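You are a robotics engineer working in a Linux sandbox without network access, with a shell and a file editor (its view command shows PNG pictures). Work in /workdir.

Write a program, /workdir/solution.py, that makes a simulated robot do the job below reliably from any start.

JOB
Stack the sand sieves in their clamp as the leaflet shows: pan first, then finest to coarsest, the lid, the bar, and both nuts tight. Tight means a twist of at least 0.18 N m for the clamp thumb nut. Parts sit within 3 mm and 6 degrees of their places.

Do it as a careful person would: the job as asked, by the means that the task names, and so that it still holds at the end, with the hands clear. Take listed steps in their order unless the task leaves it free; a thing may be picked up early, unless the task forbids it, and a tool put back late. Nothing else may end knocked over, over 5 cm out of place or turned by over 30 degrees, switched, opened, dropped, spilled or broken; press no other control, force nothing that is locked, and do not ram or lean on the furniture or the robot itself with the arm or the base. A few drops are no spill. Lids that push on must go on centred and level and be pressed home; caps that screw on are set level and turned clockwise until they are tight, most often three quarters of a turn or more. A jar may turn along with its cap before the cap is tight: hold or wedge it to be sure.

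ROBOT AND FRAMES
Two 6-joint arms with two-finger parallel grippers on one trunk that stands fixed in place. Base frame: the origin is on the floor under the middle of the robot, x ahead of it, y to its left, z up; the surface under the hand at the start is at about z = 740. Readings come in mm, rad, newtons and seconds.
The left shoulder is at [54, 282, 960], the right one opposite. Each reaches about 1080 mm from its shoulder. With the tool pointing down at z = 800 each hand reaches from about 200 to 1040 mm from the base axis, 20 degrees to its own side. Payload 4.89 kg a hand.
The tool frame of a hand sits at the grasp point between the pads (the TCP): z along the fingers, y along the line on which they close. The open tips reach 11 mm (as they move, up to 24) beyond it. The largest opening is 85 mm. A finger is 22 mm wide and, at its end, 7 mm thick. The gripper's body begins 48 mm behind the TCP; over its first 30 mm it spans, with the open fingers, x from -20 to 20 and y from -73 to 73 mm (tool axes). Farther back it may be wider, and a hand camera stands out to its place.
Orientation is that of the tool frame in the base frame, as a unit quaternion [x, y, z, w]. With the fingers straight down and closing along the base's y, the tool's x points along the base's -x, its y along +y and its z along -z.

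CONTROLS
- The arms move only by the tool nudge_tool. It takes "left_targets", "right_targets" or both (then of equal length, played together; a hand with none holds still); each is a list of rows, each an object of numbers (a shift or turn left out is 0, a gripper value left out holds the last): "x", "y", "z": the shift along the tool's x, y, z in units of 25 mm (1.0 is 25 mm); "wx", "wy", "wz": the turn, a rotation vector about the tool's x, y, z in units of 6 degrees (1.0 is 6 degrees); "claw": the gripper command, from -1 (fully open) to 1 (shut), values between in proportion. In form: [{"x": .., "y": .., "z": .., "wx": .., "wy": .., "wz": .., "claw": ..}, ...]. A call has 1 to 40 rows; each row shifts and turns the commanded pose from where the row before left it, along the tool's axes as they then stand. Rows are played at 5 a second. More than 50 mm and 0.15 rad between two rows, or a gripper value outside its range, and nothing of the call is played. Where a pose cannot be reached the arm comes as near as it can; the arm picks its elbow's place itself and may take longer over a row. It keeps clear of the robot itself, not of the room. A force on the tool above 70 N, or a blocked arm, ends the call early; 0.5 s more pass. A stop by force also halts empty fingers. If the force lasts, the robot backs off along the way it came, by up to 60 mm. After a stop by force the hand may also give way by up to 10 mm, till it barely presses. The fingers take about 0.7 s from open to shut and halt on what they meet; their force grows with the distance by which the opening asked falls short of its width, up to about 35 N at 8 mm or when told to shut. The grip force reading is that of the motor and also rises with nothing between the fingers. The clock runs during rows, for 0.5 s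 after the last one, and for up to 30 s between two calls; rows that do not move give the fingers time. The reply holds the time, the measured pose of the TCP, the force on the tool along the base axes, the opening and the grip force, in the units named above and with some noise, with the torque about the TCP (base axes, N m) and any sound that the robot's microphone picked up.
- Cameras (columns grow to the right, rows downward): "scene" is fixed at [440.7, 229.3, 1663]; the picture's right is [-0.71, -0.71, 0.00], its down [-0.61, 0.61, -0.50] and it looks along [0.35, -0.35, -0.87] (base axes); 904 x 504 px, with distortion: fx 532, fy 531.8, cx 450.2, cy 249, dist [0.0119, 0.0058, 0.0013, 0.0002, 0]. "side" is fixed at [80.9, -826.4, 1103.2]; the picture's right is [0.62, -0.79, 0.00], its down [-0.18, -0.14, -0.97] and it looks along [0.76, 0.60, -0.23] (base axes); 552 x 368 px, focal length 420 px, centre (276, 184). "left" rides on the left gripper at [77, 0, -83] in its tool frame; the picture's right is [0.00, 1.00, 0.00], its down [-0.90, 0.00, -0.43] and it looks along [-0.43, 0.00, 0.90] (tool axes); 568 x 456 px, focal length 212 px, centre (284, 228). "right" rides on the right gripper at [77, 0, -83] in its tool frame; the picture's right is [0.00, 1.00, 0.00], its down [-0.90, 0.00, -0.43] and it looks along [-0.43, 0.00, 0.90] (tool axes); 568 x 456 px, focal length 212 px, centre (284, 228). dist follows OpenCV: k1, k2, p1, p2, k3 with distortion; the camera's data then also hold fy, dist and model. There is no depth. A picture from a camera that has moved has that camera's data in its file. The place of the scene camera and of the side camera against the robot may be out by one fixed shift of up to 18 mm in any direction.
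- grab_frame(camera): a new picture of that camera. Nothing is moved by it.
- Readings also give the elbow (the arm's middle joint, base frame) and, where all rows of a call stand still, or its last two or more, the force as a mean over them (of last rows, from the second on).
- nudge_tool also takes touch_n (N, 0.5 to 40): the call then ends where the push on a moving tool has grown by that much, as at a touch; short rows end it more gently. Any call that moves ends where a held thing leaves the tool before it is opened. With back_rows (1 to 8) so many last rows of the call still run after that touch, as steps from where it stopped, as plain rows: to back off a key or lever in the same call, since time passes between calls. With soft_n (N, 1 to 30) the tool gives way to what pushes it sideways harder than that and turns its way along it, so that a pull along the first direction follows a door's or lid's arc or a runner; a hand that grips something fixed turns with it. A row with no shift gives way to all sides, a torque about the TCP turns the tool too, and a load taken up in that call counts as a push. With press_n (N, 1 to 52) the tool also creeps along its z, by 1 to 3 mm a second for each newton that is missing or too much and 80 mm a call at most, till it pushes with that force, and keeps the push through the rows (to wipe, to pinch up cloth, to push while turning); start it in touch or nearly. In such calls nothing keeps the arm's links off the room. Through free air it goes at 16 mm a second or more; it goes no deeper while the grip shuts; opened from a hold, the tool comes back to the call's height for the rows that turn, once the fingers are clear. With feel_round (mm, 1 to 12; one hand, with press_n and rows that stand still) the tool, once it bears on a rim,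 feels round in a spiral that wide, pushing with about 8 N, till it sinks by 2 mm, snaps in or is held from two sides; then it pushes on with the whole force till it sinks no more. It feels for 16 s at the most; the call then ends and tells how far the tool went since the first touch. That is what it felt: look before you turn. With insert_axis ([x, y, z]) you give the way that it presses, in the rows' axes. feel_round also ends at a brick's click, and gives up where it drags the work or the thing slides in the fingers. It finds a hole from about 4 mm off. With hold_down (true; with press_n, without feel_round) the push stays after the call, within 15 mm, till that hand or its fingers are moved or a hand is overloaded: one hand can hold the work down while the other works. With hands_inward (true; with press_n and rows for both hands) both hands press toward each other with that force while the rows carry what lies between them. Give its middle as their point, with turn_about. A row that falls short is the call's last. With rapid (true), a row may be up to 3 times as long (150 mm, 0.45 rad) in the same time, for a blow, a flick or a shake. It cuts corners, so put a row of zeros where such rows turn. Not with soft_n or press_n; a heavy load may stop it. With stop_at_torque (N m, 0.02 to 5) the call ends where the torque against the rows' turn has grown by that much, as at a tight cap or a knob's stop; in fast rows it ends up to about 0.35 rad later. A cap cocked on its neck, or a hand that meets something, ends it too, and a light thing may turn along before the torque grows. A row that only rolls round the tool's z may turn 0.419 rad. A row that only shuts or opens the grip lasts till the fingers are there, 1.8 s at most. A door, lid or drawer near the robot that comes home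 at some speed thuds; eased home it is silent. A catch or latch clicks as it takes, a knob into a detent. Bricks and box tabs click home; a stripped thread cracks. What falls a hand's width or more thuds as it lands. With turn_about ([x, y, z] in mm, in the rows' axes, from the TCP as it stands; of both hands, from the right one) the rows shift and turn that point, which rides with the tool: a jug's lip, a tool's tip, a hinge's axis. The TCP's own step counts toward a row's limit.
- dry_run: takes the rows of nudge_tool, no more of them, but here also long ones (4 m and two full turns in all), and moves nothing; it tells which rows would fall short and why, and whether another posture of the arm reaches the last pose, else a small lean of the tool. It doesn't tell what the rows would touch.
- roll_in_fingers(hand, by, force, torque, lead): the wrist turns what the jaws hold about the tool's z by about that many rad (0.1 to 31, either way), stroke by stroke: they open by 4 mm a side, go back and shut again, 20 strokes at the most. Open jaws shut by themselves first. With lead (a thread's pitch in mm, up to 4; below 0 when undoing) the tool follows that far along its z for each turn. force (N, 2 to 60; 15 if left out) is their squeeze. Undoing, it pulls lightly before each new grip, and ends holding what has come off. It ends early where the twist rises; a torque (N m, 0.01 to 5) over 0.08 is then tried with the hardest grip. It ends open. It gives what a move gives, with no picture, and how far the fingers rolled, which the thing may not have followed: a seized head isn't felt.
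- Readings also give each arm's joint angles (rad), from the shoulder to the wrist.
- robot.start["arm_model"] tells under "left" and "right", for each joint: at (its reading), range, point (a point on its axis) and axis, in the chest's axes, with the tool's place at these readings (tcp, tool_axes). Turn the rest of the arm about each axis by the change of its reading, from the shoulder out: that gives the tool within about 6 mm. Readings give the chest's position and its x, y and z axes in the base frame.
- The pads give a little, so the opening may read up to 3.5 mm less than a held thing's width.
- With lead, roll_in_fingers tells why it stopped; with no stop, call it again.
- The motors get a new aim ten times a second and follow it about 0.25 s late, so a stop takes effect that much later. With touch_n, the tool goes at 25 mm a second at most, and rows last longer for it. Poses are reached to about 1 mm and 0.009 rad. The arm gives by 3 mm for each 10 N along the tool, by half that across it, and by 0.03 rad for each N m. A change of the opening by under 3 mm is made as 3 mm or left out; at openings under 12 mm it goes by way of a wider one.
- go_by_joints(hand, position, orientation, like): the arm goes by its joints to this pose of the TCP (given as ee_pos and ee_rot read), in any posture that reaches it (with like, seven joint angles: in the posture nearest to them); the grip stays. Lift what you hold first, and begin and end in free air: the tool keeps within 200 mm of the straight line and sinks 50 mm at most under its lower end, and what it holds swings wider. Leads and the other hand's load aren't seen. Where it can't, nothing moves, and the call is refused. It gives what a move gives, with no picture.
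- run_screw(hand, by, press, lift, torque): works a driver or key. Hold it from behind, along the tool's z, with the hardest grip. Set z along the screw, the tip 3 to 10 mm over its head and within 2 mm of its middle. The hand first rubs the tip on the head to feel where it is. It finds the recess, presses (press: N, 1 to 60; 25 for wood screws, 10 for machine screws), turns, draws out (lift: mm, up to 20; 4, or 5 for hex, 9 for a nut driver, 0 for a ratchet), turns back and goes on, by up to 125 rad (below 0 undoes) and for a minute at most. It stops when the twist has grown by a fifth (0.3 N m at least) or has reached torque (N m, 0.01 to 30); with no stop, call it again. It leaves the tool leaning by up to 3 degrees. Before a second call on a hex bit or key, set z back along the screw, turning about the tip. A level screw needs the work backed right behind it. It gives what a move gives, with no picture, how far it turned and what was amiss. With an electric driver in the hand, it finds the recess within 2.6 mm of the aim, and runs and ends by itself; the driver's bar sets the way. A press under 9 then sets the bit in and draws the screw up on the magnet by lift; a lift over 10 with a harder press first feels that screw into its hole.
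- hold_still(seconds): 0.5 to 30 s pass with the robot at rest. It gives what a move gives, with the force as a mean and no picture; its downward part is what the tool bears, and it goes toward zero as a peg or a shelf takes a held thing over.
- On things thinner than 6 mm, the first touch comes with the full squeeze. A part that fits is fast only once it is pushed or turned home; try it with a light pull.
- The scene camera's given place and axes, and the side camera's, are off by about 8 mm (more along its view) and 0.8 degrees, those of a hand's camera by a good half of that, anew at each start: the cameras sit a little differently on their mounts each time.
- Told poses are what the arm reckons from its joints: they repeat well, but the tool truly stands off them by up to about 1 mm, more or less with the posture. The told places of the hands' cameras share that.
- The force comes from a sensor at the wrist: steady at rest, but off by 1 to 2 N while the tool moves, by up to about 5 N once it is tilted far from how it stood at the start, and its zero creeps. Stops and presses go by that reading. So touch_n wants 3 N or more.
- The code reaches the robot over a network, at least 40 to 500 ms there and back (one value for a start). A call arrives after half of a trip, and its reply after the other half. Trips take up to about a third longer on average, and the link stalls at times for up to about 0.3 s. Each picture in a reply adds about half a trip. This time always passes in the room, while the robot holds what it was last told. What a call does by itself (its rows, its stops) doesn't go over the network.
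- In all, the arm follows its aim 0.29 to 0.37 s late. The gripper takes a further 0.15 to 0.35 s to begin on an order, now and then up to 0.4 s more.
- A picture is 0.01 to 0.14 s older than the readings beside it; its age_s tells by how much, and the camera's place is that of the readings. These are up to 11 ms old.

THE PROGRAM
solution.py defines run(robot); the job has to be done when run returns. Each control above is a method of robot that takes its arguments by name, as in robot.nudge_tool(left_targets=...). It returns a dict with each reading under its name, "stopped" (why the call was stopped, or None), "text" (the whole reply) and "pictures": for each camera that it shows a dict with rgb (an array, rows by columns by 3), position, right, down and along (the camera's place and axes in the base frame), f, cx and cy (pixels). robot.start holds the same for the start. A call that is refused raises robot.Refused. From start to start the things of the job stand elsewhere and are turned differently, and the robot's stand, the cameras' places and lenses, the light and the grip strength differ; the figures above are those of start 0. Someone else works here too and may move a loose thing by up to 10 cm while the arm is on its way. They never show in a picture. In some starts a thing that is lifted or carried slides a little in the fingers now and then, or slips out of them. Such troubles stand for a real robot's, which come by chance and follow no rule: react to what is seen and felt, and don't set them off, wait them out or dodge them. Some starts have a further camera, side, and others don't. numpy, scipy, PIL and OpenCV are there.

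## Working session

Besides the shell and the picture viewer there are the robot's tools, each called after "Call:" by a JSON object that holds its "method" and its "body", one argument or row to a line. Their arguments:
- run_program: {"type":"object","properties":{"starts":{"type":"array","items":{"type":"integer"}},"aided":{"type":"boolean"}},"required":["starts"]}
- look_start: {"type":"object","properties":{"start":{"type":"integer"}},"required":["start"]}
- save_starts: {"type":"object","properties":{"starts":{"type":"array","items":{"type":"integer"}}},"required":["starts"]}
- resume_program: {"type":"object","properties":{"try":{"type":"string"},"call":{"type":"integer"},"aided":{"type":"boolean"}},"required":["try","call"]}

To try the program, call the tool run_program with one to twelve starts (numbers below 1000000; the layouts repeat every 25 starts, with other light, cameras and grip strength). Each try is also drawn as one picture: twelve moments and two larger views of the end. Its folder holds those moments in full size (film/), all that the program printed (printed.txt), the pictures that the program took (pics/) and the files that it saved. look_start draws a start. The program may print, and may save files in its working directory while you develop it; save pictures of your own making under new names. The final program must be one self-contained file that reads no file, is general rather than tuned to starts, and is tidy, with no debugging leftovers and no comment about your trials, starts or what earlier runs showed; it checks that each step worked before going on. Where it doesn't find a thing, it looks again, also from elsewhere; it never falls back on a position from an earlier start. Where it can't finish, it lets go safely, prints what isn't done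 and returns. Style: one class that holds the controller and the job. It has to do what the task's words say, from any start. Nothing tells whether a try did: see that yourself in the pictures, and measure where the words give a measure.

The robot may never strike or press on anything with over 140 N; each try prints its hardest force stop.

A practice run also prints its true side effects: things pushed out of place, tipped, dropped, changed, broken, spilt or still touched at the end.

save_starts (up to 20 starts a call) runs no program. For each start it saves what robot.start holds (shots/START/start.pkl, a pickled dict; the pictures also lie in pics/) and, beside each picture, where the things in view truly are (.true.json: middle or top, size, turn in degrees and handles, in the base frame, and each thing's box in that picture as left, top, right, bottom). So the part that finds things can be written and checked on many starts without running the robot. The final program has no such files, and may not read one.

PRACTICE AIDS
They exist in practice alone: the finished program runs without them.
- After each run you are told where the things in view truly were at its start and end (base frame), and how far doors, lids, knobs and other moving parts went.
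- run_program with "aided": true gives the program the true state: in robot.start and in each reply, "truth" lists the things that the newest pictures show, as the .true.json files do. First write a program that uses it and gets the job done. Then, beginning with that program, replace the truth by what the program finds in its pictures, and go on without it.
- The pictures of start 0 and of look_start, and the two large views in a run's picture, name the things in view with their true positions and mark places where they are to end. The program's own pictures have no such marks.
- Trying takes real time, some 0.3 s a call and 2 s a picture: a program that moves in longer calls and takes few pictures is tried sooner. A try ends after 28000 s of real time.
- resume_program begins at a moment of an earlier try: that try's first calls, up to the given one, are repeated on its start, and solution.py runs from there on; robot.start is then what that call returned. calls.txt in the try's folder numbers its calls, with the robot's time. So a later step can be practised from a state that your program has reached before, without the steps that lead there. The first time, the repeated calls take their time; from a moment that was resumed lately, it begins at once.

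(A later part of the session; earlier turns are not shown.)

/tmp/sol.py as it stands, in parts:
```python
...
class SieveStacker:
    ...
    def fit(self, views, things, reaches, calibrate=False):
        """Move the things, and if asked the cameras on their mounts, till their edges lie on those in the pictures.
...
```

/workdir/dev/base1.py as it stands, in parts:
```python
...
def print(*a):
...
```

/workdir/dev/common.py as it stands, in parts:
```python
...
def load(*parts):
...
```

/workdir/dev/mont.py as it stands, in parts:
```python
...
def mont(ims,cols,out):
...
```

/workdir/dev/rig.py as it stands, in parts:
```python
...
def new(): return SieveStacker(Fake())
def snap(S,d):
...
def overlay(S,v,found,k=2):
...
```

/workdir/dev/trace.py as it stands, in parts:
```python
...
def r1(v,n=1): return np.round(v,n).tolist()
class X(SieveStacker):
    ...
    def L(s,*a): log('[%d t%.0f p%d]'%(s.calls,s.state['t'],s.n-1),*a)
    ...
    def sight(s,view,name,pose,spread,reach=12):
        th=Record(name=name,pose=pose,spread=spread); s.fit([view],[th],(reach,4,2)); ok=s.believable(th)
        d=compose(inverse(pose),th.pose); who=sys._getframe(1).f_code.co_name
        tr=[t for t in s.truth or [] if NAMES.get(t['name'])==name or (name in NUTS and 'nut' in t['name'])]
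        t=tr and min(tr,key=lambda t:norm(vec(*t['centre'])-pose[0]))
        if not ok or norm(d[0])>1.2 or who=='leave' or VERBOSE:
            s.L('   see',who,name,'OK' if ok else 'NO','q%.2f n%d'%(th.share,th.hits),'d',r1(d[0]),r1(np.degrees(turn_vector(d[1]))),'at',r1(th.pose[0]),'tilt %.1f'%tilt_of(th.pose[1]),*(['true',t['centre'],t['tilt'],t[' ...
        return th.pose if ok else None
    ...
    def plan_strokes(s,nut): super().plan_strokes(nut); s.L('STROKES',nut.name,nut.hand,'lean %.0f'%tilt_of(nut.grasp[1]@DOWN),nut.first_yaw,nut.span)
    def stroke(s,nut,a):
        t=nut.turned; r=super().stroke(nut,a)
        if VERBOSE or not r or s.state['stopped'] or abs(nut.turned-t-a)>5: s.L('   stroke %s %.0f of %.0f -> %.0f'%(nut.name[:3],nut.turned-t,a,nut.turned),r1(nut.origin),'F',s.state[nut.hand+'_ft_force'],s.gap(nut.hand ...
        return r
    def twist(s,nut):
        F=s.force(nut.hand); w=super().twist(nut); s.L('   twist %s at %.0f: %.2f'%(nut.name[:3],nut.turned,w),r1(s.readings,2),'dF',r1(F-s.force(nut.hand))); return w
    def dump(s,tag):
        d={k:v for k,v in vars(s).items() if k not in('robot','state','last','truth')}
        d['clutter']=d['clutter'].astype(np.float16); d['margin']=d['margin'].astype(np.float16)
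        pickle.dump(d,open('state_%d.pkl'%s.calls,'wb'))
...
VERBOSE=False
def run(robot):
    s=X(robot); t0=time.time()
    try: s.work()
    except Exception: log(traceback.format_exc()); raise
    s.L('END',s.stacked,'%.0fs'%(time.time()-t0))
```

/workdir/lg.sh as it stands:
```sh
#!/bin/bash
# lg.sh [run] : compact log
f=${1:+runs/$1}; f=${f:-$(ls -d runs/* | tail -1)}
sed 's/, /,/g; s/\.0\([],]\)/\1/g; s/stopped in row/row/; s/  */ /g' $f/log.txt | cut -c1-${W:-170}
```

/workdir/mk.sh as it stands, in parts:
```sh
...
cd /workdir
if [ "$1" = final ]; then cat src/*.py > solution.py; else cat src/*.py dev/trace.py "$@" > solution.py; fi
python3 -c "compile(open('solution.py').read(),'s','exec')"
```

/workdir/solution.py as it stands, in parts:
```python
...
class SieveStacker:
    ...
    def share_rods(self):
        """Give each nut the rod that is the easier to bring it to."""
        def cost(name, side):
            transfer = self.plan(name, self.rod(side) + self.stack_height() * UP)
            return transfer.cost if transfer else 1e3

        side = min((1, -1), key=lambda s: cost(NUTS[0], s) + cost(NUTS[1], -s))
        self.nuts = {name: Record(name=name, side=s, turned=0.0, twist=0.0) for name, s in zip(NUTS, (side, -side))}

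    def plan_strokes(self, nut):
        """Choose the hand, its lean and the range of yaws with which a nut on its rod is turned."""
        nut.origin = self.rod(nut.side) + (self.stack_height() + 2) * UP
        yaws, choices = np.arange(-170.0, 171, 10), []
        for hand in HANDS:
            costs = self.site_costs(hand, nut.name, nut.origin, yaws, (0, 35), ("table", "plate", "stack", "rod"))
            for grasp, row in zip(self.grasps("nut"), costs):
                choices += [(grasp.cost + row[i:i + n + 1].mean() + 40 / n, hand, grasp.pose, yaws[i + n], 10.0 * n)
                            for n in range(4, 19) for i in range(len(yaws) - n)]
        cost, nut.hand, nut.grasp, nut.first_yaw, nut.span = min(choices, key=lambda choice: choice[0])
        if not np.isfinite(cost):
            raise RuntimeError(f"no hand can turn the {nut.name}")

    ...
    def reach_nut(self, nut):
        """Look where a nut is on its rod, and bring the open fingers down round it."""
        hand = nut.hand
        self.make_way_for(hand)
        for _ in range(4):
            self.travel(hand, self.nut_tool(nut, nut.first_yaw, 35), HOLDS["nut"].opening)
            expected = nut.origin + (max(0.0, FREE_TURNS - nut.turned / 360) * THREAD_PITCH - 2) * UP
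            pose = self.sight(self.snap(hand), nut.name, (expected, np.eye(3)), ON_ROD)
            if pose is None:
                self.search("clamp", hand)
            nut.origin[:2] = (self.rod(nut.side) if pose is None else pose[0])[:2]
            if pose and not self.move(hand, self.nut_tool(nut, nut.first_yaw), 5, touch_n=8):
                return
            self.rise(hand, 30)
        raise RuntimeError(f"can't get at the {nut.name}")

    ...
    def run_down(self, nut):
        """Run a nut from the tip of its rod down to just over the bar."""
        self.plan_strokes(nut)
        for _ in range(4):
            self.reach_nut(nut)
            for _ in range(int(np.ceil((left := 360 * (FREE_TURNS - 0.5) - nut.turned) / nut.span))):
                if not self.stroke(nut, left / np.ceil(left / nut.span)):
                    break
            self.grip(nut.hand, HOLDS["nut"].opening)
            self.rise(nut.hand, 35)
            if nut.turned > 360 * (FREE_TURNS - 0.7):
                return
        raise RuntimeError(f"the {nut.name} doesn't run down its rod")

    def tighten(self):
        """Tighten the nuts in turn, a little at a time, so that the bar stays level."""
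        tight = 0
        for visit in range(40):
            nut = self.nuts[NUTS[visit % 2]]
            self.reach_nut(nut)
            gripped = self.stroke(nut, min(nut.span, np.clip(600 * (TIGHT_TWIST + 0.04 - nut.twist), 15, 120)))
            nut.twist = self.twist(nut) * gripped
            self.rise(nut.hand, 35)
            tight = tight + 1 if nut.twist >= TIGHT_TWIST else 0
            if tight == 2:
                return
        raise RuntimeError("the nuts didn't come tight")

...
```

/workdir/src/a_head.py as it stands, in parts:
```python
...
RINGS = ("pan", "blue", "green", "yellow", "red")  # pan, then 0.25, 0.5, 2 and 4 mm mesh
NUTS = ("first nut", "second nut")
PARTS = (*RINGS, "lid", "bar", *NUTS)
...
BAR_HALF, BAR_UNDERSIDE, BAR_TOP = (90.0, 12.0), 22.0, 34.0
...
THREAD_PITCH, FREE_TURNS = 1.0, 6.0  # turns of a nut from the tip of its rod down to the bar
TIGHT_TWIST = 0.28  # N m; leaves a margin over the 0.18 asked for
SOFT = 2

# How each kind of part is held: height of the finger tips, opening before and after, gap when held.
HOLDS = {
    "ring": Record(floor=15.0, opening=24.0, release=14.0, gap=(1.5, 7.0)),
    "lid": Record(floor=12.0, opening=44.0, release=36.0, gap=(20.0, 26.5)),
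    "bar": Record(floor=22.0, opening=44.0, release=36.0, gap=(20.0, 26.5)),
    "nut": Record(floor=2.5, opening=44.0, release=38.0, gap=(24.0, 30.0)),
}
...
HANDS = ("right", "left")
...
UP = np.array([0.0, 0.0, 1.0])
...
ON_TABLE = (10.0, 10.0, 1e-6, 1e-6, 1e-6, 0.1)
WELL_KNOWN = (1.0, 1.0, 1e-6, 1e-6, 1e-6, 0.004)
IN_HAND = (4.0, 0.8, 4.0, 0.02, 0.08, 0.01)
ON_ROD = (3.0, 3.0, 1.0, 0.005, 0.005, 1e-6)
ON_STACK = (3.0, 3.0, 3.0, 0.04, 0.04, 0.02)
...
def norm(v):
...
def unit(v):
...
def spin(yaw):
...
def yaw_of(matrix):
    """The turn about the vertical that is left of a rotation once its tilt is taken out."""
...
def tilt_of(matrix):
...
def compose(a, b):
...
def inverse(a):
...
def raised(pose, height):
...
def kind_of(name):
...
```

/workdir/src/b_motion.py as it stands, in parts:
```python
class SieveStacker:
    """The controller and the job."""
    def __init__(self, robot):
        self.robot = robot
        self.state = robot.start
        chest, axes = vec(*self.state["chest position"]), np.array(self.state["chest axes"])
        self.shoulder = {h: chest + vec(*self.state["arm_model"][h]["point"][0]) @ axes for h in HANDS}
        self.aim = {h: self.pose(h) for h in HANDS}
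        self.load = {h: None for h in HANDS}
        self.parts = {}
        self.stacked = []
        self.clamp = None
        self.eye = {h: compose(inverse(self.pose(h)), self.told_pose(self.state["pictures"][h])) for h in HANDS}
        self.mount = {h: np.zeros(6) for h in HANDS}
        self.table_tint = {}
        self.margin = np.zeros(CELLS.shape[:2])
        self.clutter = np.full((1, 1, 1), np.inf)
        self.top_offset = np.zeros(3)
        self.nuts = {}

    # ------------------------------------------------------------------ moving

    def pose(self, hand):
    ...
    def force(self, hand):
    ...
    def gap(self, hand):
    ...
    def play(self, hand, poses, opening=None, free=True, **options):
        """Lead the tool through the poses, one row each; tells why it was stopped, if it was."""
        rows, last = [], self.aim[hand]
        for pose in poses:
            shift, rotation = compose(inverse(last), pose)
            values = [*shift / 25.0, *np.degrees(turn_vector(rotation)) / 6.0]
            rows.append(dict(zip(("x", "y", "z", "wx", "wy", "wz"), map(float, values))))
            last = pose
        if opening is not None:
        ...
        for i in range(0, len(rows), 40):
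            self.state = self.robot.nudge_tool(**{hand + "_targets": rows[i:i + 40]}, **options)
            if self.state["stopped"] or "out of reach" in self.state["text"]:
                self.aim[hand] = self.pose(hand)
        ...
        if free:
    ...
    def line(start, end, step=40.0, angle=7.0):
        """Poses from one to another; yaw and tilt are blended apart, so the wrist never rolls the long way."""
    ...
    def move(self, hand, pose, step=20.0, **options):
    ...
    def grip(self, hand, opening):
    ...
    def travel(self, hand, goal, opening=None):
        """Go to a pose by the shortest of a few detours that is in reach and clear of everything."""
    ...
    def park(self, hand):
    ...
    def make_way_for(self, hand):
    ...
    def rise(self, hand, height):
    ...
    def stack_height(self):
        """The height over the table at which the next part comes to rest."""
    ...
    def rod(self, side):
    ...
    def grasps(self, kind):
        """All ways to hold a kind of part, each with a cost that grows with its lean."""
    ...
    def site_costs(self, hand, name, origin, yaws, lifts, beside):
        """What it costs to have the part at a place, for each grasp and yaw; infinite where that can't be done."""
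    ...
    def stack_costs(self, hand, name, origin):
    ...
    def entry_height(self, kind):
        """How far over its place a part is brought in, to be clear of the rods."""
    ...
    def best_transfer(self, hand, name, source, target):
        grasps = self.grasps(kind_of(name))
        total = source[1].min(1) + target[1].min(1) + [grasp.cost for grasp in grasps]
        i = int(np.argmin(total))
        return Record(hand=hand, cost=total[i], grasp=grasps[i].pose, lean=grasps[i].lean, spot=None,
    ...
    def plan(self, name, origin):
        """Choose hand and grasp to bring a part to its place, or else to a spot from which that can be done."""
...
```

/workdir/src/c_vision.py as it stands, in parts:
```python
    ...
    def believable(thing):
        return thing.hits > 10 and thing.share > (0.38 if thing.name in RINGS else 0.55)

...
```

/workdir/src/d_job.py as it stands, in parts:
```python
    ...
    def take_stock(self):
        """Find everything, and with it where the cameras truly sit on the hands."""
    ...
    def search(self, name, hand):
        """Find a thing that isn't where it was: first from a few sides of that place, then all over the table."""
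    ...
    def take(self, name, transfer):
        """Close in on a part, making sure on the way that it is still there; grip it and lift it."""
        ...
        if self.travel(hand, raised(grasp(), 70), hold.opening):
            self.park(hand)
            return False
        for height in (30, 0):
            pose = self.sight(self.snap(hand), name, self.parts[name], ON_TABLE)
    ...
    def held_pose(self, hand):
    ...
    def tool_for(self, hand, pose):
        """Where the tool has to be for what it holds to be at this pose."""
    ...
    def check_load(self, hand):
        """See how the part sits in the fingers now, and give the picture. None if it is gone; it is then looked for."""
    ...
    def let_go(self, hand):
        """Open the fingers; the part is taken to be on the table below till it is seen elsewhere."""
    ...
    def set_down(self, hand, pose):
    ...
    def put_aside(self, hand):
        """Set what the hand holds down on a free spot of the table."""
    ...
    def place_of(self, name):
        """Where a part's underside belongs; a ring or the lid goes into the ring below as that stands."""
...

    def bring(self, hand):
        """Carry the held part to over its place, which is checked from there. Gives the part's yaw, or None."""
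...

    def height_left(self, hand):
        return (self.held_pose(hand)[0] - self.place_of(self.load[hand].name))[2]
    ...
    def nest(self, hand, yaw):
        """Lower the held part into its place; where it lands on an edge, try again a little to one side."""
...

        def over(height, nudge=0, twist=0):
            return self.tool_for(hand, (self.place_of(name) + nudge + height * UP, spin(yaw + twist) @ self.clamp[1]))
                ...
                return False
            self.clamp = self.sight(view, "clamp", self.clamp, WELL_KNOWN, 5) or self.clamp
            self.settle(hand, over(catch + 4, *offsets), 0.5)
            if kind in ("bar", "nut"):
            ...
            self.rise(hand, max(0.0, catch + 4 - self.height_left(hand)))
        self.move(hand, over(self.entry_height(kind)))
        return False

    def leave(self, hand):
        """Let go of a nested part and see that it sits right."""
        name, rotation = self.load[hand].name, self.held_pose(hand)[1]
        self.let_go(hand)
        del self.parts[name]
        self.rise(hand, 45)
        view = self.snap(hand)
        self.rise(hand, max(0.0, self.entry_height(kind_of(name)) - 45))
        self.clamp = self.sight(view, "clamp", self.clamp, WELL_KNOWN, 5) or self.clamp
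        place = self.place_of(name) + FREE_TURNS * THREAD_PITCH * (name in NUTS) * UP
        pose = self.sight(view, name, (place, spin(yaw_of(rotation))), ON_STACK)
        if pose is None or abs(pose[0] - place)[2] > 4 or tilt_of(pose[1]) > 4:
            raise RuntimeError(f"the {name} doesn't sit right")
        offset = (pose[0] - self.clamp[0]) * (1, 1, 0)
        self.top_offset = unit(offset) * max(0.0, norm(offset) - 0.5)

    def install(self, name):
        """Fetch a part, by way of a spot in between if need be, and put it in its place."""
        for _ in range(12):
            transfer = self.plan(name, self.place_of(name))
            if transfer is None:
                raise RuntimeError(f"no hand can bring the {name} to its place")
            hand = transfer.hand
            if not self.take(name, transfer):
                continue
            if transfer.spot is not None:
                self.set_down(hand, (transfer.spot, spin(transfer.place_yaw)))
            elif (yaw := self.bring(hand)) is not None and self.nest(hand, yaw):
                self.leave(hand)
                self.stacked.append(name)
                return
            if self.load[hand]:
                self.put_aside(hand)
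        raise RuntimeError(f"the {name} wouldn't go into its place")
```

```bash
cd /workdir; W=420 ./lg.sh | head -60
```

```text
[392 t836 p0] see reach_nut first nut OK q0.80 n26 d [0.9,1.6,0.1] [-0,-0,-0] at [961.1,-144.3,929.6] tilt 0.0 true [961,-146,938] 0 -2.0
[395 t845 p0] fir 100 [0.22,2] went 102 off [1.1,-2,-0.2] F [-1,-6.6,1.6] 27.2 
[397 t854 p0] fir 100 [0.22,2] went 97 off [3.5,-3.3,1.6] F [-1.4,-1.2,0.9] 27.2 row 14 torque grew 
[399 t856 p1] [(841,2.0),(914,-178.0),(938,167.0),(938,-34.0)]
[402 t863 p2] see reach_nut second nut NO q0.54 n17 d [0.1,0.2,0.2] [0,0,-0] at [813.4,-149.9,929.7] tilt 0.0 true [813,-151,938] 0 -34.0
[402 t863 p2] SEARCH clamp reach_nut gap 44.5
[406 t871 p4] register cla(887,-149)0.93
[412 t885 p5] sec 100 [0.22,2] went 100 off [0.2,-0.2,-0.4] F [0.2,-0.1,0.3] 27.2 
[414 t895 p5] sec 100 [0.22,2] went 100 off [-0.2,-0.2,0] F [0.5,0.1,0.3] 27.2 
[416 t901 p5] sec 100 [0.22,2] went 15 off [-0.1,0.5,-0.1] F [0,-0.3,0.4] 26.9 row 4 ( torque grew b
[418 t903 p6] [(841,2.0),(914,-178.0),(938,167.0),(938,130.0)]
[424 t916 p7] fir 25 [0.2] went 19 off [0.8,-0.3,-0.1] F [0.7,-0.2,-0.1] 27.2 row 12 torque grew 
[426 t924 p7] fir 25 [0.25] went 24 off [0.5,-0.8,-0.1] F [0.7,-0.4,-0.3] 27.2 row 14 torque grew 
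[428 t931 p7] fir 25 [0.3] went 24 off [0.8,-0.6,0.5] F [2.7,-2.7,0.1] 26.9 
[429 t931 p8] [(841,2.0),(914,-178.0),(938,151.0),(938,130.0)]
[434 t942 p8] twist fir at 1980: 0.02 [0.08,0.03,0.01,0.05] dF [4.3,-1.4,0]
[434 t942 p8] fir 20 [] went 20 off [0.4,-0.6,-0.2] F [5.4,-1.2,-0.2] 27.5 twist 0.02 [0.08,0.03,0.01,0.05]
[439 t950 p8] twist fir at 1980: 0.18 [0.26,0.14,0.01,0.02] dF [7.6,-2.5,-0.1]
[439 t950 p8] fir 20 [] went 20 off [0.5,-0.5,0.3] F [8.4,-2.4,-0.2] 27.5 twist 0.18 [0.26,0.14,0.01,0.02]
[444 t961 p8] twist fir at 1980: -0.03 [0.02,-0.03,0.03,0.01] dF [6,-6,0.5]
[444 t961 p8] fir 40 [] went 41 off [-0,-1.2,-0.4] F [6.3,-6,0.7] 27.5 twist -0.03 [0.02,-0.03,0.03,0.01]
[445 t961 p9] [(841,2.0),(914,-178.0),(938,129.0),(938,130.0)]
[452 t976 p10] sec 25 [0.2] went 15 off [0.1,0.3,0.4] F [0.5,0,0.7] 27.2 row 11 torque grew 
[454 t982 p10] sec 25 [0.25] went 16 off [0.1,0.3,0.4] F [0.7,0.3,0.9] 27.2 row 11 torque grew 
[456 t989 p10] sec 25 [0.3] went 24 off [0.2,0.4,0.4] F [0.2,-0.1,0.6] 27.2 
[457 t989 p11] [(841,2.0),(914,-178.0),(938,129.0),(938,123.0)]
[462 t999 p11] twist sec at 1981: 0.05 [0.11,0.01,0.01,0] dF [0.1,-0.1,0.1]
[462 t999 p11] sec 20 [] went 20 off [0.1,-0.8,-0.8] F [0.6,-0.2,0.4] 27.2 twist 0.05 [0.11,0.01,0.01,0]
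[467 t1008 p11] twist sec at 1981: 0.03 [0.07,-0.03,-0.01,-0.01] dF [0.8,-0.1,0.3]
[467 t1008 p11] sec 20 [] went 20 off [0.5,0.6,0.1] F [1.1,-0.4,0.6] 27.2 twist 0.03 [0.07,-0.03,-0.01,-0.01]
[472 t1018 p11] twist sec at 1981: 0.20 [0.22,0.14,-0.01,-0.02] dF [3,-0.4,0.3]
[472 t1018 p11] sec 40 [] went 40 off [0,-0.7,0.3] F [3.9,-0.7,0.4] 27.9 twist 0.20 [0.22,0.14,-0.01,-0.02]
[473 t1018 p12] [(841,2.0),(914,-178.0),(938,129.0),(938,116.0)]
[474 t1033 p12] t: 1032.9 | left_ee_pos: [460.7,419.9,1049.1] | left_ee_rot: [0,1,-0.001,0.002] | left_ft_force: [-1.2,0.4,0.4] | left_mean force: [-1.21,0.19,0.44] | left_ft_torque: [-0.09,-0.2,0.03] | left_finger_gap: 13.9 | left_grip_force: 0.0 | left_joint angles: [-0.342,-0.253,0,2.032,1.78,1.567,-0.342] | left_elbow: [-38.1,378,1370.9] | right_ee_pos: [812.9,-150.2,957.7] | right_ee_rot: [-0.297,0.9
[475 t1033 p13] [(841,2.0),(914,-178.0),(938,129.0),(938,110.0)]
```

```bash
cd /workdir/dev; cat >> rig.py <<'E'
def at(run,k):
    S=new(); d=pickle.load(open(f'/workdir/runs/{run}/p{k:03d}.pkl','rb')); vars(S).update(d['mem']); S.stacked=d['stacked']; return S,snap(S,d)
E
cat > t.py <<'E'
from rig import *
ims=[]
for run,k,side,z in (('023_start82',6,1,0),('023_start82',9,1,937),('023_start82',18,-1,937),('023_start82',25,1,931),('023_start82',26,-1,931),('023_start82',15,-1,0)):
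    S,v=at(run,k); side*=np.sign(S.clamp[1][0,0])
    th=[Record(name='bar',pose=raised(S.clamp,157),spread=ON_TABLE)]
    if z: th.append(Record(name=NUTS[0],pose=(S.rod(side)+(z-740)*UP,np.eye(3)),spread=ON_ROD))
    else: th.append(Record(name=S.load['right'].name,pose=compose(v.tool,S.load['right'].seat),spread=IN_HAND))
    f=S.fit([v],th,(12,4,2)); print([(t.pose[0],round(t.share,2),int(t.hits)) for t in th])
    ims.append(cv2.getRectSubPix(overlay(S,v,f,2),(400,400),(568,520)))
mont(ims,3,'/workdir/pics/m.png')
E
python3 t.py
```

```text
[(array([ 886.02, -147.91,  897.  ]), np.float64(0.82), 52), (array([ 960.99, -147.02,  951.22]), np.float64(0.86), 20)]
[(array([ 885.65, -148.77,  897.  ]), np.float64(0.79), 65), (array([ 960.47, -146.56,  937.04]), np.float64(0.64), 21)]
[(array([ 886.  , -148.29,  897.  ]), np.float64(0.66), 68), (array([ 813.01, -150.77,  937.06]), np.float64(0.57), 18)]
[(array([ 885.49, -148.79,  897.  ]), np.float64(0.73), 61), (array([ 960.65, -146.17,  930.87]), np.float64(0.79), 25)]
[(array([ 886.11, -148.4 ,  897.  ]), np.float64(0.66), 68), (array([ 813.16, -150.76,  931.15]), np.float64(0.7), 23)]
[(array([ 881.36, -148.02,  897.  ]), np.float64(0.77), 32), (array([ 812.44, -149.43,  952.17]), np.float64(0.7), 16)]
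```

View /workdir/pics/m.png

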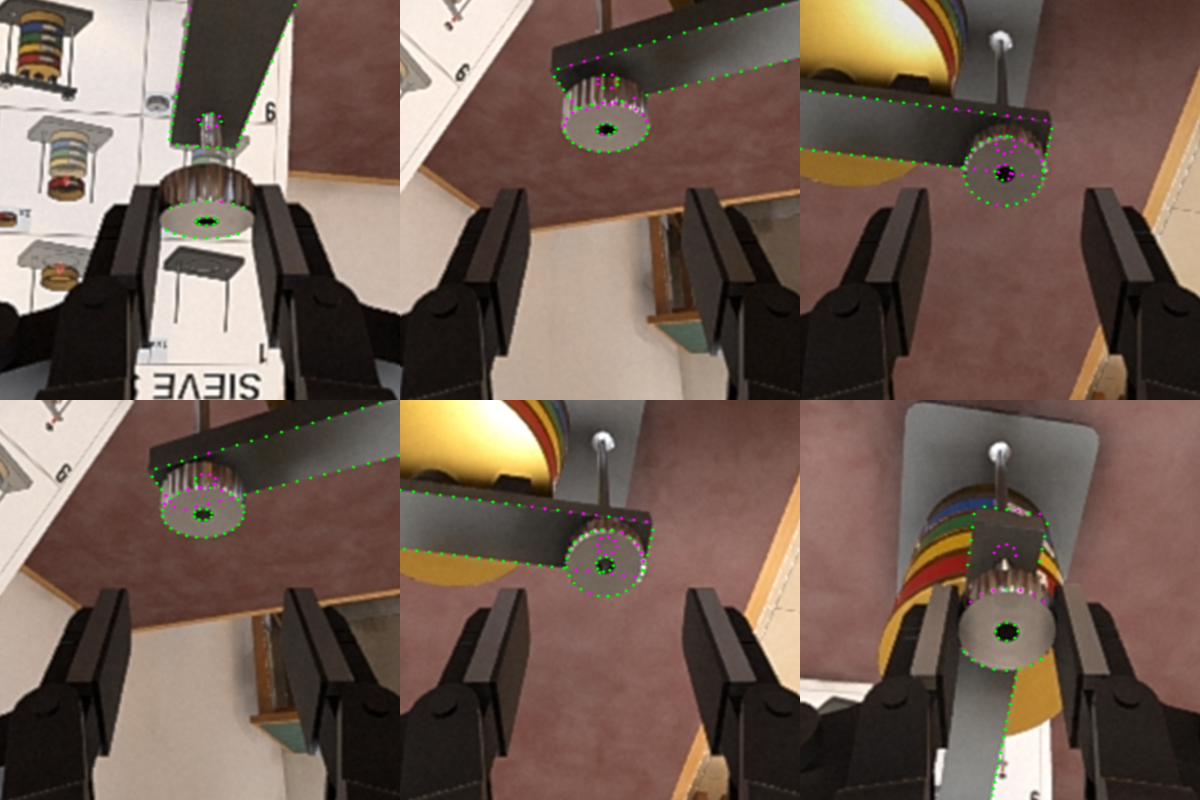

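```bash
cd /workdir; cat > src/e_nuts.py <<'E'

    # ------------------------------------------------------------------ the nuts

    def share_rods(self):
        """Give each nut the rod that is the easier to bring it to."""
        def cost(name, side):
            transfer = self.plan(name, self.rod(side) + self.stack_height() * UP)
            return transfer.cost if transfer else 1e3

        side = min((1, -1), key=lambda s: cost(NUTS[0], s) + cost(NUTS[1], -s))
        self.nuts = {name: Record(name=name, side=s, turned=0.0) for name, s in zip(NUTS, (side, -side))}

    def plan_strokes(self, nut):
        """Choose the hand, its lean and the range of yaws with which a nut on its rod is turned."""
        nut.origin = self.place_of(nut.name)
        yaws, choices = np.arange(-170.0, 171, 10), []
        for hand in HANDS:
            costs = self.site_costs(hand, nut.name, nut.origin, yaws, (0, 40), ("table", "plate", "stack", "rod"))
            for grasp, row in zip(self.grasps("nut"), costs):
                choices += [(grasp.cost + row[i:i + n + 1].mean() + 30 / n, hand, grasp.pose, yaws[i + n], 10.0 * n)
                            for n in range(4, 19) for i in range(len(yaws) - n)]
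        cost, nut.hand, nut.grasp, nut.first_yaw, nut.span = min(choices, key=lambda choice: choice[0])
        if not np.isfinite(cost):
            raise RuntimeError(f"no hand can turn the {nut.name}")

    @staticmethod
    def nut_pose(nut, yaw=0.0):
        """Where a nut should be after the turns that it has had."""
        return nut.origin + max(0.0, FREE_TURNS - nut.turned / 360) * THREAD_PITCH * UP, spin(yaw)

    def nut_tool(self, nut, yaw):
        return compose(self.nut_pose(nut, yaw), nut.grasp)

    def reach_nut(self, nut):
        """Look where a nut is on its rod, and bring the open fingers down round it."""
        hand = nut.hand
        for _ in range(5):
            self.make_way_for(hand)
            self.travel(hand, raised(self.nut_tool(nut, nut.first_yaw), 35), HOLDS["nut"].opening)
            pose = self.sight(self.snap(hand), nut.name, self.nut_pose(nut), ON_ROD)
            if pose is None:
                self.search("clamp", hand)
                self.plan_strokes(nut)
                hand = nut.hand
                continue
            nut.origin[:2], nut.gap = pose[0][:2], pose[0][2] - nut.origin[2]
            goal = self.nut_tool(nut, nut.first_yaw)
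            self.move(hand, goal, 5, touch_n=8)
            if norm(self.pose(hand)[0] - goal[0]) < 4:
                return
            self.rise(hand, 30)
        raise RuntimeError(f"can't get at the {nut.name}")

    def stroke(self, nut, angle, step=8.0, **options):
        """Swing back with open fingers, grip the nut and turn it clockwise. Tells whether the fingers kept it."""
        hand = nut.hand
        yaw = yaw_of(self.aim[hand][1] @ nut.grasp[1].T)
        if self.gap(hand) < HOLDS["nut"].release:
            arc = [self.nut_tool(nut, y) for y in np.linspace(yaw, nut.first_yaw, int(abs(nut.first_yaw - yaw) / 8) + 2)]
            self.play(hand, [self.aim[hand]] + self.line(self.aim[hand], arc[0]) + arc[1:], HOLDS["nut"].opening)
        pivot, axes = inverse(nut.grasp)
        count = int(angle / step) + 1
        row = dict(zip(("wx", "wy", "wz"), (-axes[:, 2] * angle / count / 6).tolist()))
        self.state = self.robot.nudge_tool(**{hand + "_targets": [{"claw": 1}] + [row] * count},
                                           turn_about=pivot.tolist(), **options)
        self.aim[hand] = self.pose(hand)
        if not HOLDS["nut"].gap[0] < self.gap(hand) < HOLDS["nut"].gap[1]:
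            return False
        origin, rotation = compose(self.pose(hand), (pivot, axes))
        nut.turned += nut.first_yaw - yaw_of(rotation)
        nut.origin[:2] += 0.15 * (origin - nut.origin)[:2]
        return True

    def quit_nut(self, nut):
        pose = self.aim[nut.hand]
        self.play(nut.hand, [pose] * 2 + self.line(pose, raised(pose, 35), 20), HOLDS["nut"].opening)

    def run_down(self, nut):
        """Run a nut from the tip of its rod down to just over the bar."""
        self.plan_strokes(nut)
        for _ in range(8):
            left = 360 * (FREE_TURNS - 0.4) - nut.turned
            if left < 60:
                return
            self.reach_nut(nut)
            strokes = int(np.ceil(left / nut.span))
            for _ in range(strokes):
                if not self.stroke(nut, left / strokes, soft_n=2):
                    break
            self.quit_nut(nut)
        raise RuntimeError(f"the {nut.name} doesn't run down its rod")

    def tighten(self):
        """Turn the nuts in turn, a third of a turn at a time so that the bar stays level, till both hold twice running.

        The pads slide on a nut that is tight, so it can't be overdone. A short slow stroke then tries its twist.
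        """
        held = 0
        for visit in range(24):
            nut = self.nuts[NUTS[1 - visit % 2]]
            self.reach_nut(nut)
            strokes = int(np.ceil(110 / nut.span))
            gripped = all(self.stroke(nut, 110 / strokes, soft_n=2) for _ in range(strokes))
            gripped = gripped and self.stroke(nut, 30, 2.0, stop_at_torque=TIGHT_TWIST)
            held = held + 1 if gripped and "torque" in str(self.state["stopped"]) and nut.gap < 3 else 0
            self.quit_nut(nut)
            if held >= (4 if visit < 12 else 2):
                return
        raise RuntimeError("the nuts didn't come tight")

    # ------------------------------------------------------------------ the job

    def assemble(self):
        for name in PARTS[len(self.stacked):]:
            if name == NUTS[0]:
                self.share_rods()
            self.install(name)
            if name in NUTS:
                self.run_down(self.nuts[name])
        self.tighten()

    def clear_away(self, hand):
        """Set down what the hand still holds, and take it out of the way."""
        try:
            if self.load[hand]:
                self.put_aside(hand)
            self.park(hand)
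        except (RuntimeError, self.robot.Refused) as trouble:
            print(f"The {hand} hand isn't clear: {trouble}.")

    def work(self):
        try:
            self.take_stock()
            self.assemble()
            print(f"The sieves are stacked, and both nuts held against a twist of {TIGHT_TWIST} N m.")
        except (RuntimeError, self.robot.Refused) as trouble:
            left = [name for name in PARTS if name not in self.stacked]
            print(f"Not done: {trouble}. Not in place: {', '.join(left) or 'nothing'}. The nuts are not known to be tight.")
        for hand in HANDS:
            self.clear_away(hand)


def run(robot):
    SieveStacker(robot).work()
E
python3 - <<'E'
p='src/a_head.py'; s=open(p).read()
s=s.replace("TIGHT_TWIST = 0.28","TIGHT_TWIST = 0.22").replace("\nSOFT = 2","")
open(p,'w').write(s)
p='src/c_vision.py'; s=open(p).read()
s=s.replace("thing.share > (0.38 if thing.name in RINGS else 0.55)",'thing.share > {"ring": 0.38, "nut": 0.45}.get(kind_of(thing.name), 0.55)')
open(p,'w').write(s)
p='src/b_motion.py'; s=open(p).read()
s=s.replace("        self.nuts = {}\n","        self.nuts = {}\n        self.setbacks = []\n")
s=s.replace("total = source[1].min(1) + target[1].min(1) + [grasp.cost for grasp in grasps]","total = source[1].min(1) + target[1].min(1)\n        total += [grasp.cost + 2 * self.setbacks.count((name, hand, grasp.lean)) for grasp in grasps]")
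open(p,'w').write(s)
p='src/d_job.py'; s=open(p).read()
old=s[s.index("    def bring("):s.index("    def height_left(")]
s=s.replace(old,'''    def watch_clamp(self, view, spread=WELL_KNOWN, reach=5):
        """Correct the clamp's pose by a picture; tells whether the picture shows it where it should be."""
        pose = self.sight(view, "clamp", self.clamp, spread, reach)
        self.clamp = pose or self.clamp
        if pose is None and "bar" in self.stacked:
            pose = self.sight(view, "bar", raised(self.clamp, self.stack_height() - BAR_TOP), WELL_KNOWN, 4)
        return pose is not None

    def bring(self, hand):
        """Carry the held part to over its place, which is checked from there. Gives its yaw on the clamp, or None."""
        name, found = self.load[hand].name, False
        for _ in range(4):
            yaws, costs = self.stack_costs(hand, name, self.place_of(name))
            yaw, planned = yaws[np.argmin(costs)], self.clamp
            over = raised((self.place_of(name), spin(yaw)), self.entry_height(kind_of(name)))
            if not np.isfinite(costs.min()) or self.travel(hand, self.tool_for(hand, over)) == "no clear way":
                return None
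            view = self.check_load(hand)
            if view is None:
                return None
            if not self.watch_clamp(view, ON_TABLE, 12) and not found:
                self.search("clamp", hand)
                if not self.load[hand]:
                    return None
                found = True
            elif norm(self.held_pose(hand)[0] - over[0]) < 5 and norm(self.clamp[0] - planned[0]) < 4:
                return yaw - yaw_of(planned[1])
        return None

''')
s=s.replace('''            self.clamp = self.sight(view, "clamp", self.clamp, WELL_KNOWN, 5) or self.clamp
            self.settle''','''            self.watch_clamp(view)
            self.settle''')
old=s[s.index("    def leave("):]
s=s.replace(old,'''    def leave(self, hand):
        """Let go of a nested part and see whether it sits right; if it doesn't, take hold of it again."""
        load, grasp, rotation = self.load[hand], self.pose(hand), self.held_pose(hand)[1]
        name, place = load.name, self.place_of(load.name) + FREE_TURNS * THREAD_PITCH * (load.name in NUTS) * UP
        self.let_go(hand)
        del self.parts[name]
        for height in (45, 75):
            self.move(hand, raised(grasp, height))
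            view = self.snap(hand)
            self.watch_clamp(view)
            pose = self.sight(view, name, (place, spin(yaw_of(rotation))), ON_STACK)
            if pose and pose[0][2] - place[2] < 3.5 and tilt_of(pose[1]) < 4:
                offset = (pose[0] - self.clamp[0]) * (1, 1, 0)
                self.top_offset = unit(offset) * max(0.0, norm(offset) - 0.5)
                if height < self.entry_height(kind_of(name)):
                    self.move(hand, raised(grasp, self.entry_height(kind_of(name))))
                return True
        self.move(hand, grasp, 5, touch_n=6)
        self.grip(hand, 0)
        self.load[hand] = load
        return False

    def fit_in(self, hand):
        """Put the held part in its place and leave it there. Tells whether that worked."""
        yaw = self.bring(hand)
        for _ in range(3):
            if yaw is None or not self.nest(hand, yaw):
                break
            if self.leave(hand):
                return True
        if self.load[hand] and yaw is not None:
            self.rise(hand, max(0.0, self.entry_height(kind_of(self.load[hand].name)) - self.height_left(hand)))
        return False

    def install(self, name):
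        """Fetch a part, by way of a spot in between if need be, and put it in its place."""
        for _ in range(14):
            transfer = self.plan(name, self.place_of(name))
            if transfer is None:
                raise RuntimeError(f"no hand can bring the {name} to its place")
            hand = transfer.hand
            if not self.take(name, transfer):
                continue
            if transfer.spot is not None:
                self.set_down(hand, (transfer.spot, spin(transfer.place_yaw)))
            elif self.fit_in(hand):
                self.stacked.append(name)
                return
            if self.load[hand]:
                self.setbacks.append((name, hand, transfer.lean))
                self.put_aside(hand)
        raise RuntimeError(f"the {name} wouldn't go into its place")
''')
s=s.replace('''        self.move(hand, over(self.entry_height(kind)))
        return False''','''        return False''')
s=s.replace('''            self.park(hand)
            return False
        for height''','''            self.setbacks.append((name, hand, transfer.lean))
            self.park(hand)
            return False
        for height''')
s=s.replace("def over(height, nudge=0, twist=0):","def over(height, nudge, twist):")
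open(p,'w').write(s)
p='dev/trace.py'; s=open(p).read()
old=s[s.index("    def stroke("):s.index("    def dump(")]
s=s.replace(old,'''    def stroke(s,nut,a,*b,**o):
        t=nut.turned; r=super().stroke(nut,a,*b,**o); F=s.force(nut.hand)
        if VERBOSE or b or not r or s.state['stopped'] or abs(nut.turned-t-a)>5 or norm(F)>8: s.L('   stroke %s %.0f of %.0f -> %.0f'%(nut.name[:3],nut.turned-t,a,nut.turned),'h%.1f'%nut.gap,'F',r1(F,0),s.gap(nut.hand),str(s.state['stopped']).split(':')[-1][:22])
        return r
''').replace("or who=='leave' or VERBOSE","or (who=='leave' and (abs(d[0][2])>2 or tilt_of(th.pose[1])>2 or th.share<.55)) or VERBOSE").replace("norm(d[0])>1.2","norm(d[0])>2.5")
s=s.replace("    s.L('END',s.stacked","    s.L('END',len(s.stacked)")
open(p,'w').write(s)
E
./mk.sh
```

```text
(no output)
```

Call:
{"method": "run_program", "body": {
  "starts": [100,101,102,104],
  "aided": true
}}

```text
start 100: the program ran to its end; ended at 919 s after 412 calls; force stops 0; side effects: none; picture: runs/025_start100/film.png
truly, at the start (base frame, mm): sieve clamp middle [865.0, -200.0, 841.0], turned -90.0 degrees; catch pan middle [722.0, -262.0, 757.0], turned 5.0 degrees; blue sieve middle [883.0, -27.0, 757.0], turned 89.0 degrees; green sieve middle [898.0, -658.0, 757.0], turned 59.0 degrees; yellow sieve middle [757.0, 136.0, 757.0], turned -60.0 degrees; red sieve middle [985.0, -386.0, 757.0], turned 164.0 degrees; sieve lid middle [719.0, -80.0, 753.0], turned 82.0 degrees; clamp bar middle [977.0, -62.0, 757.0], turned 85.0 degrees; clamp thumb nut middle [915.0, 125.0, 747.0], turned -102.0 degrees; clamp thumb nut middle [884.0, -390.0, 747.0], turned 132.0 degrees
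truly, at the end (base frame, mm): sieve clamp middle [865.0, -201.0, 841.0], turned -90.0 degrees; catch pan middle [864.0, -200.0, 769.0], turned 95.0 degrees; blue sieve middle [865.0, -200.0, 796.0], turned 104.0 degrees; green sieve middle [864.0, -201.0, 823.0], turned 164.0 degrees; yellow sieve middle [864.0, -201.0, 850.0], turned -39.0 degrees; red sieve middle [865.0, -201.0, 877.0], turned 174.0 degrees; sieve lid middle [864.0, -201.0, 900.0], turned 107.0 degrees; clamp bar middle [864.0, -201.0, 914.0], turned -90.0 degrees; clamp thumb nut middle [865.0, -127.0, 938.0], turned 176.0 degrees; clamp thumb nut middle [865.0, -275.0, 938.0], turned 91.0 degrees
The sieves are stacked, and both nuts held against a twist of 0.22 N m.

start 101: the program ran to its end; ended at 915 s after 397 calls; force stops 0; side effects: none; picture: runs/025_start101/film.png
truly, at the start (base frame, mm): sieve clamp middle [863.0, -125.0, 841.0], turned 23.0 degrees; catch pan middle [662.0, -342.0, 757.0], turned -72.0 degrees; blue sieve middle [836.0, 312.0, 757.0], turned -176.0 degrees; green sieve middle [753.0, -526.0, 757.0], turned -38.0 degrees; yellow sieve middle [659.0, 103.0, 757.0], turned -45.0 degrees; red sieve middle [925.0, -328.0, 757.0], turned 124.0 degrees; sieve lid middle [916.0, 167.0, 753.0], turned 14.0 degrees; clamp bar middle [808.0, 85.0, 757.0], turned -95.0 degrees; clamp thumb nut middle [623.0, 244.0, 747.0], turned 79.0 degrees; clamp thumb nut middle [763.0, -273.0, 747.0], turned 58.0 degrees
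truly, at the end (base frame, mm): sieve clamp middle [864.0, -126.0, 841.0], turned 21.0 degrees; catch pan middle [864.0, -126.0, 769.0], turned -62.0 degrees; blue sieve middle [864.0, -126.0, 796.0], turned 151.0 degrees; green sieve middle [864.0, -126.0, 823.0], turned -14.0 degrees; yellow sieve middle [864.0, -127.0, 850.0], turned -45.0 degrees; red sieve middle [864.0, -127.0, 877.0], turned 122.0 degrees; sieve lid middle [863.0, -126.0, 900.0], turned 28.0 degrees; clamp bar middle [864.0, -127.0, 914.0], turned -159.0 degrees; clamp thumb nut middle [795.0, -153.0, 938.0], turned -34.0 degrees; clamp thumb nut middle [933.0, -99.0, 938.0], turned -21.0 degrees
The sieves are stacked, and both nuts held against a twist of 0.22 N m.

start 102: the program ran to its end; ended at 1118 s after 481 calls; force stops 0; side effects: none; picture: runs/025_start102/film.png
truly, at the start (base frame, mm): sieve clamp middle [855.0, -223.0, 841.0], turned 0.0 degrees; catch pan middle [758.0, -610.0, 757.0], turned -46.0 degrees; blue sieve middle [913.0, 197.0, 757.0], turned -162.0 degrees; green sieve middle [785.0, -406.0, 757.0], turned -178.0 degrees; yellow sieve middle [908.0, -16.0, 757.0], turned 88.0 degrees; red sieve middle [966.0, -666.0, 757.0], turned -166.0 degrees; sieve lid middle [756.0, -5.0, 753.0], turned 124.0 degrees; clamp bar middle [672.0, -364.0, 757.0], turned 97.0 degrees; clamp thumb nut middle [801.0, 233.0, 747.0], turned 3.0 degrees; clamp thumb nut middle [890.0, -522.0, 747.0], turned -17.0 degrees
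truly, at the end (base frame, mm): sieve clamp middle [855.0, -223.0, 841.0], turned 0.0 degrees; catch pan middle [856.0, -223.0, 769.0], turned -30.0 degrees; blue sieve middle [855.0, -223.0, 796.0], turned 157.0 degrees; green sieve middle [855.0, -223.0, 823.0], turned -178.0 degrees; yellow sieve middle [855.0, -223.0, 850.0], turned 147.0 degrees; red sieve middle [855.0, -224.0, 877.0], turned -137.0 degrees; sieve lid middle [855.0, -223.0, 900.0], turned 109.0 degrees; clamp bar middle [856.0, -223.0, 914.0], turned -180.0 degrees; clamp thumb nut middle [929.0, -222.0, 938.0], turned -79.0 degrees; clamp thumb nut middle [781.0, -223.0, 938.0], turned -66.0 degrees
The sieves are stacked, and both nuts held against a twist of 0.22 N m.

start 104: the program ran to its end; ended at 980 s after 384 calls; force stops 0; side effects: none; picture: runs/025_start104/film.png
truly, at the start (base frame, mm): sieve clamp middle [883.0, -267.0, 841.0], turned 102.0 degrees; catch pan middle [692.0, -505.0, 757.0], turned 91.0 degrees; blue sieve middle [819.0, -14.0, 757.0], turned -165.0 degrees; green sieve middle [743.0, -680.0, 757.0], turned -92.0 degrees; yellow sieve middle [731.0, 192.0, 757.0], turned -36.0 degrees; red sieve middle [901.0, -466.0, 757.0], turned 118.0 degrees; sieve lid middle [663.0, -85.0, 753.0], turned 160.0 degrees; clamp bar middle [693.0, -285.0, 757.0], turned -70.0 degrees; clamp thumb nut middle [885.0, 109.0, 747.0], turned -129.0 degrees; clamp thumb nut middle [962.0, -586.0, 747.0], turned 157.0 degrees
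truly, at the end (base frame, mm): sieve clamp middle [883.0, -267.0, 841.0], turned 101.0 degrees; catch pan middle [883.0, -267.0, 769.0], turned -152.0 degrees; blue sieve middle [883.0, -267.0, 796.0], turned -78.0 degrees; green sieve middle [884.0, -267.0, 823.0], turned 39.0 degrees; yellow sieve middle [883.0, -266.0, 850.0], turned -108.0 degrees; red sieve middle [883.0, -267.0, 877.0], turned 91.0 degrees; sieve lid middle [882.0, -266.0, 900.0], turned 115.0 degrees; clamp bar middle [883.0, -266.0, 914.0], turned -78.0 degrees; clamp thumb nut middle [868.0, -194.0, 938.0], turned 148.0 degrees; clamp thumb nut middle [898.0, -339.0, 938.0], turned 88.0 degrees
The sieves are stacked, and both nuts held against a twist of 0.22 N m.
```

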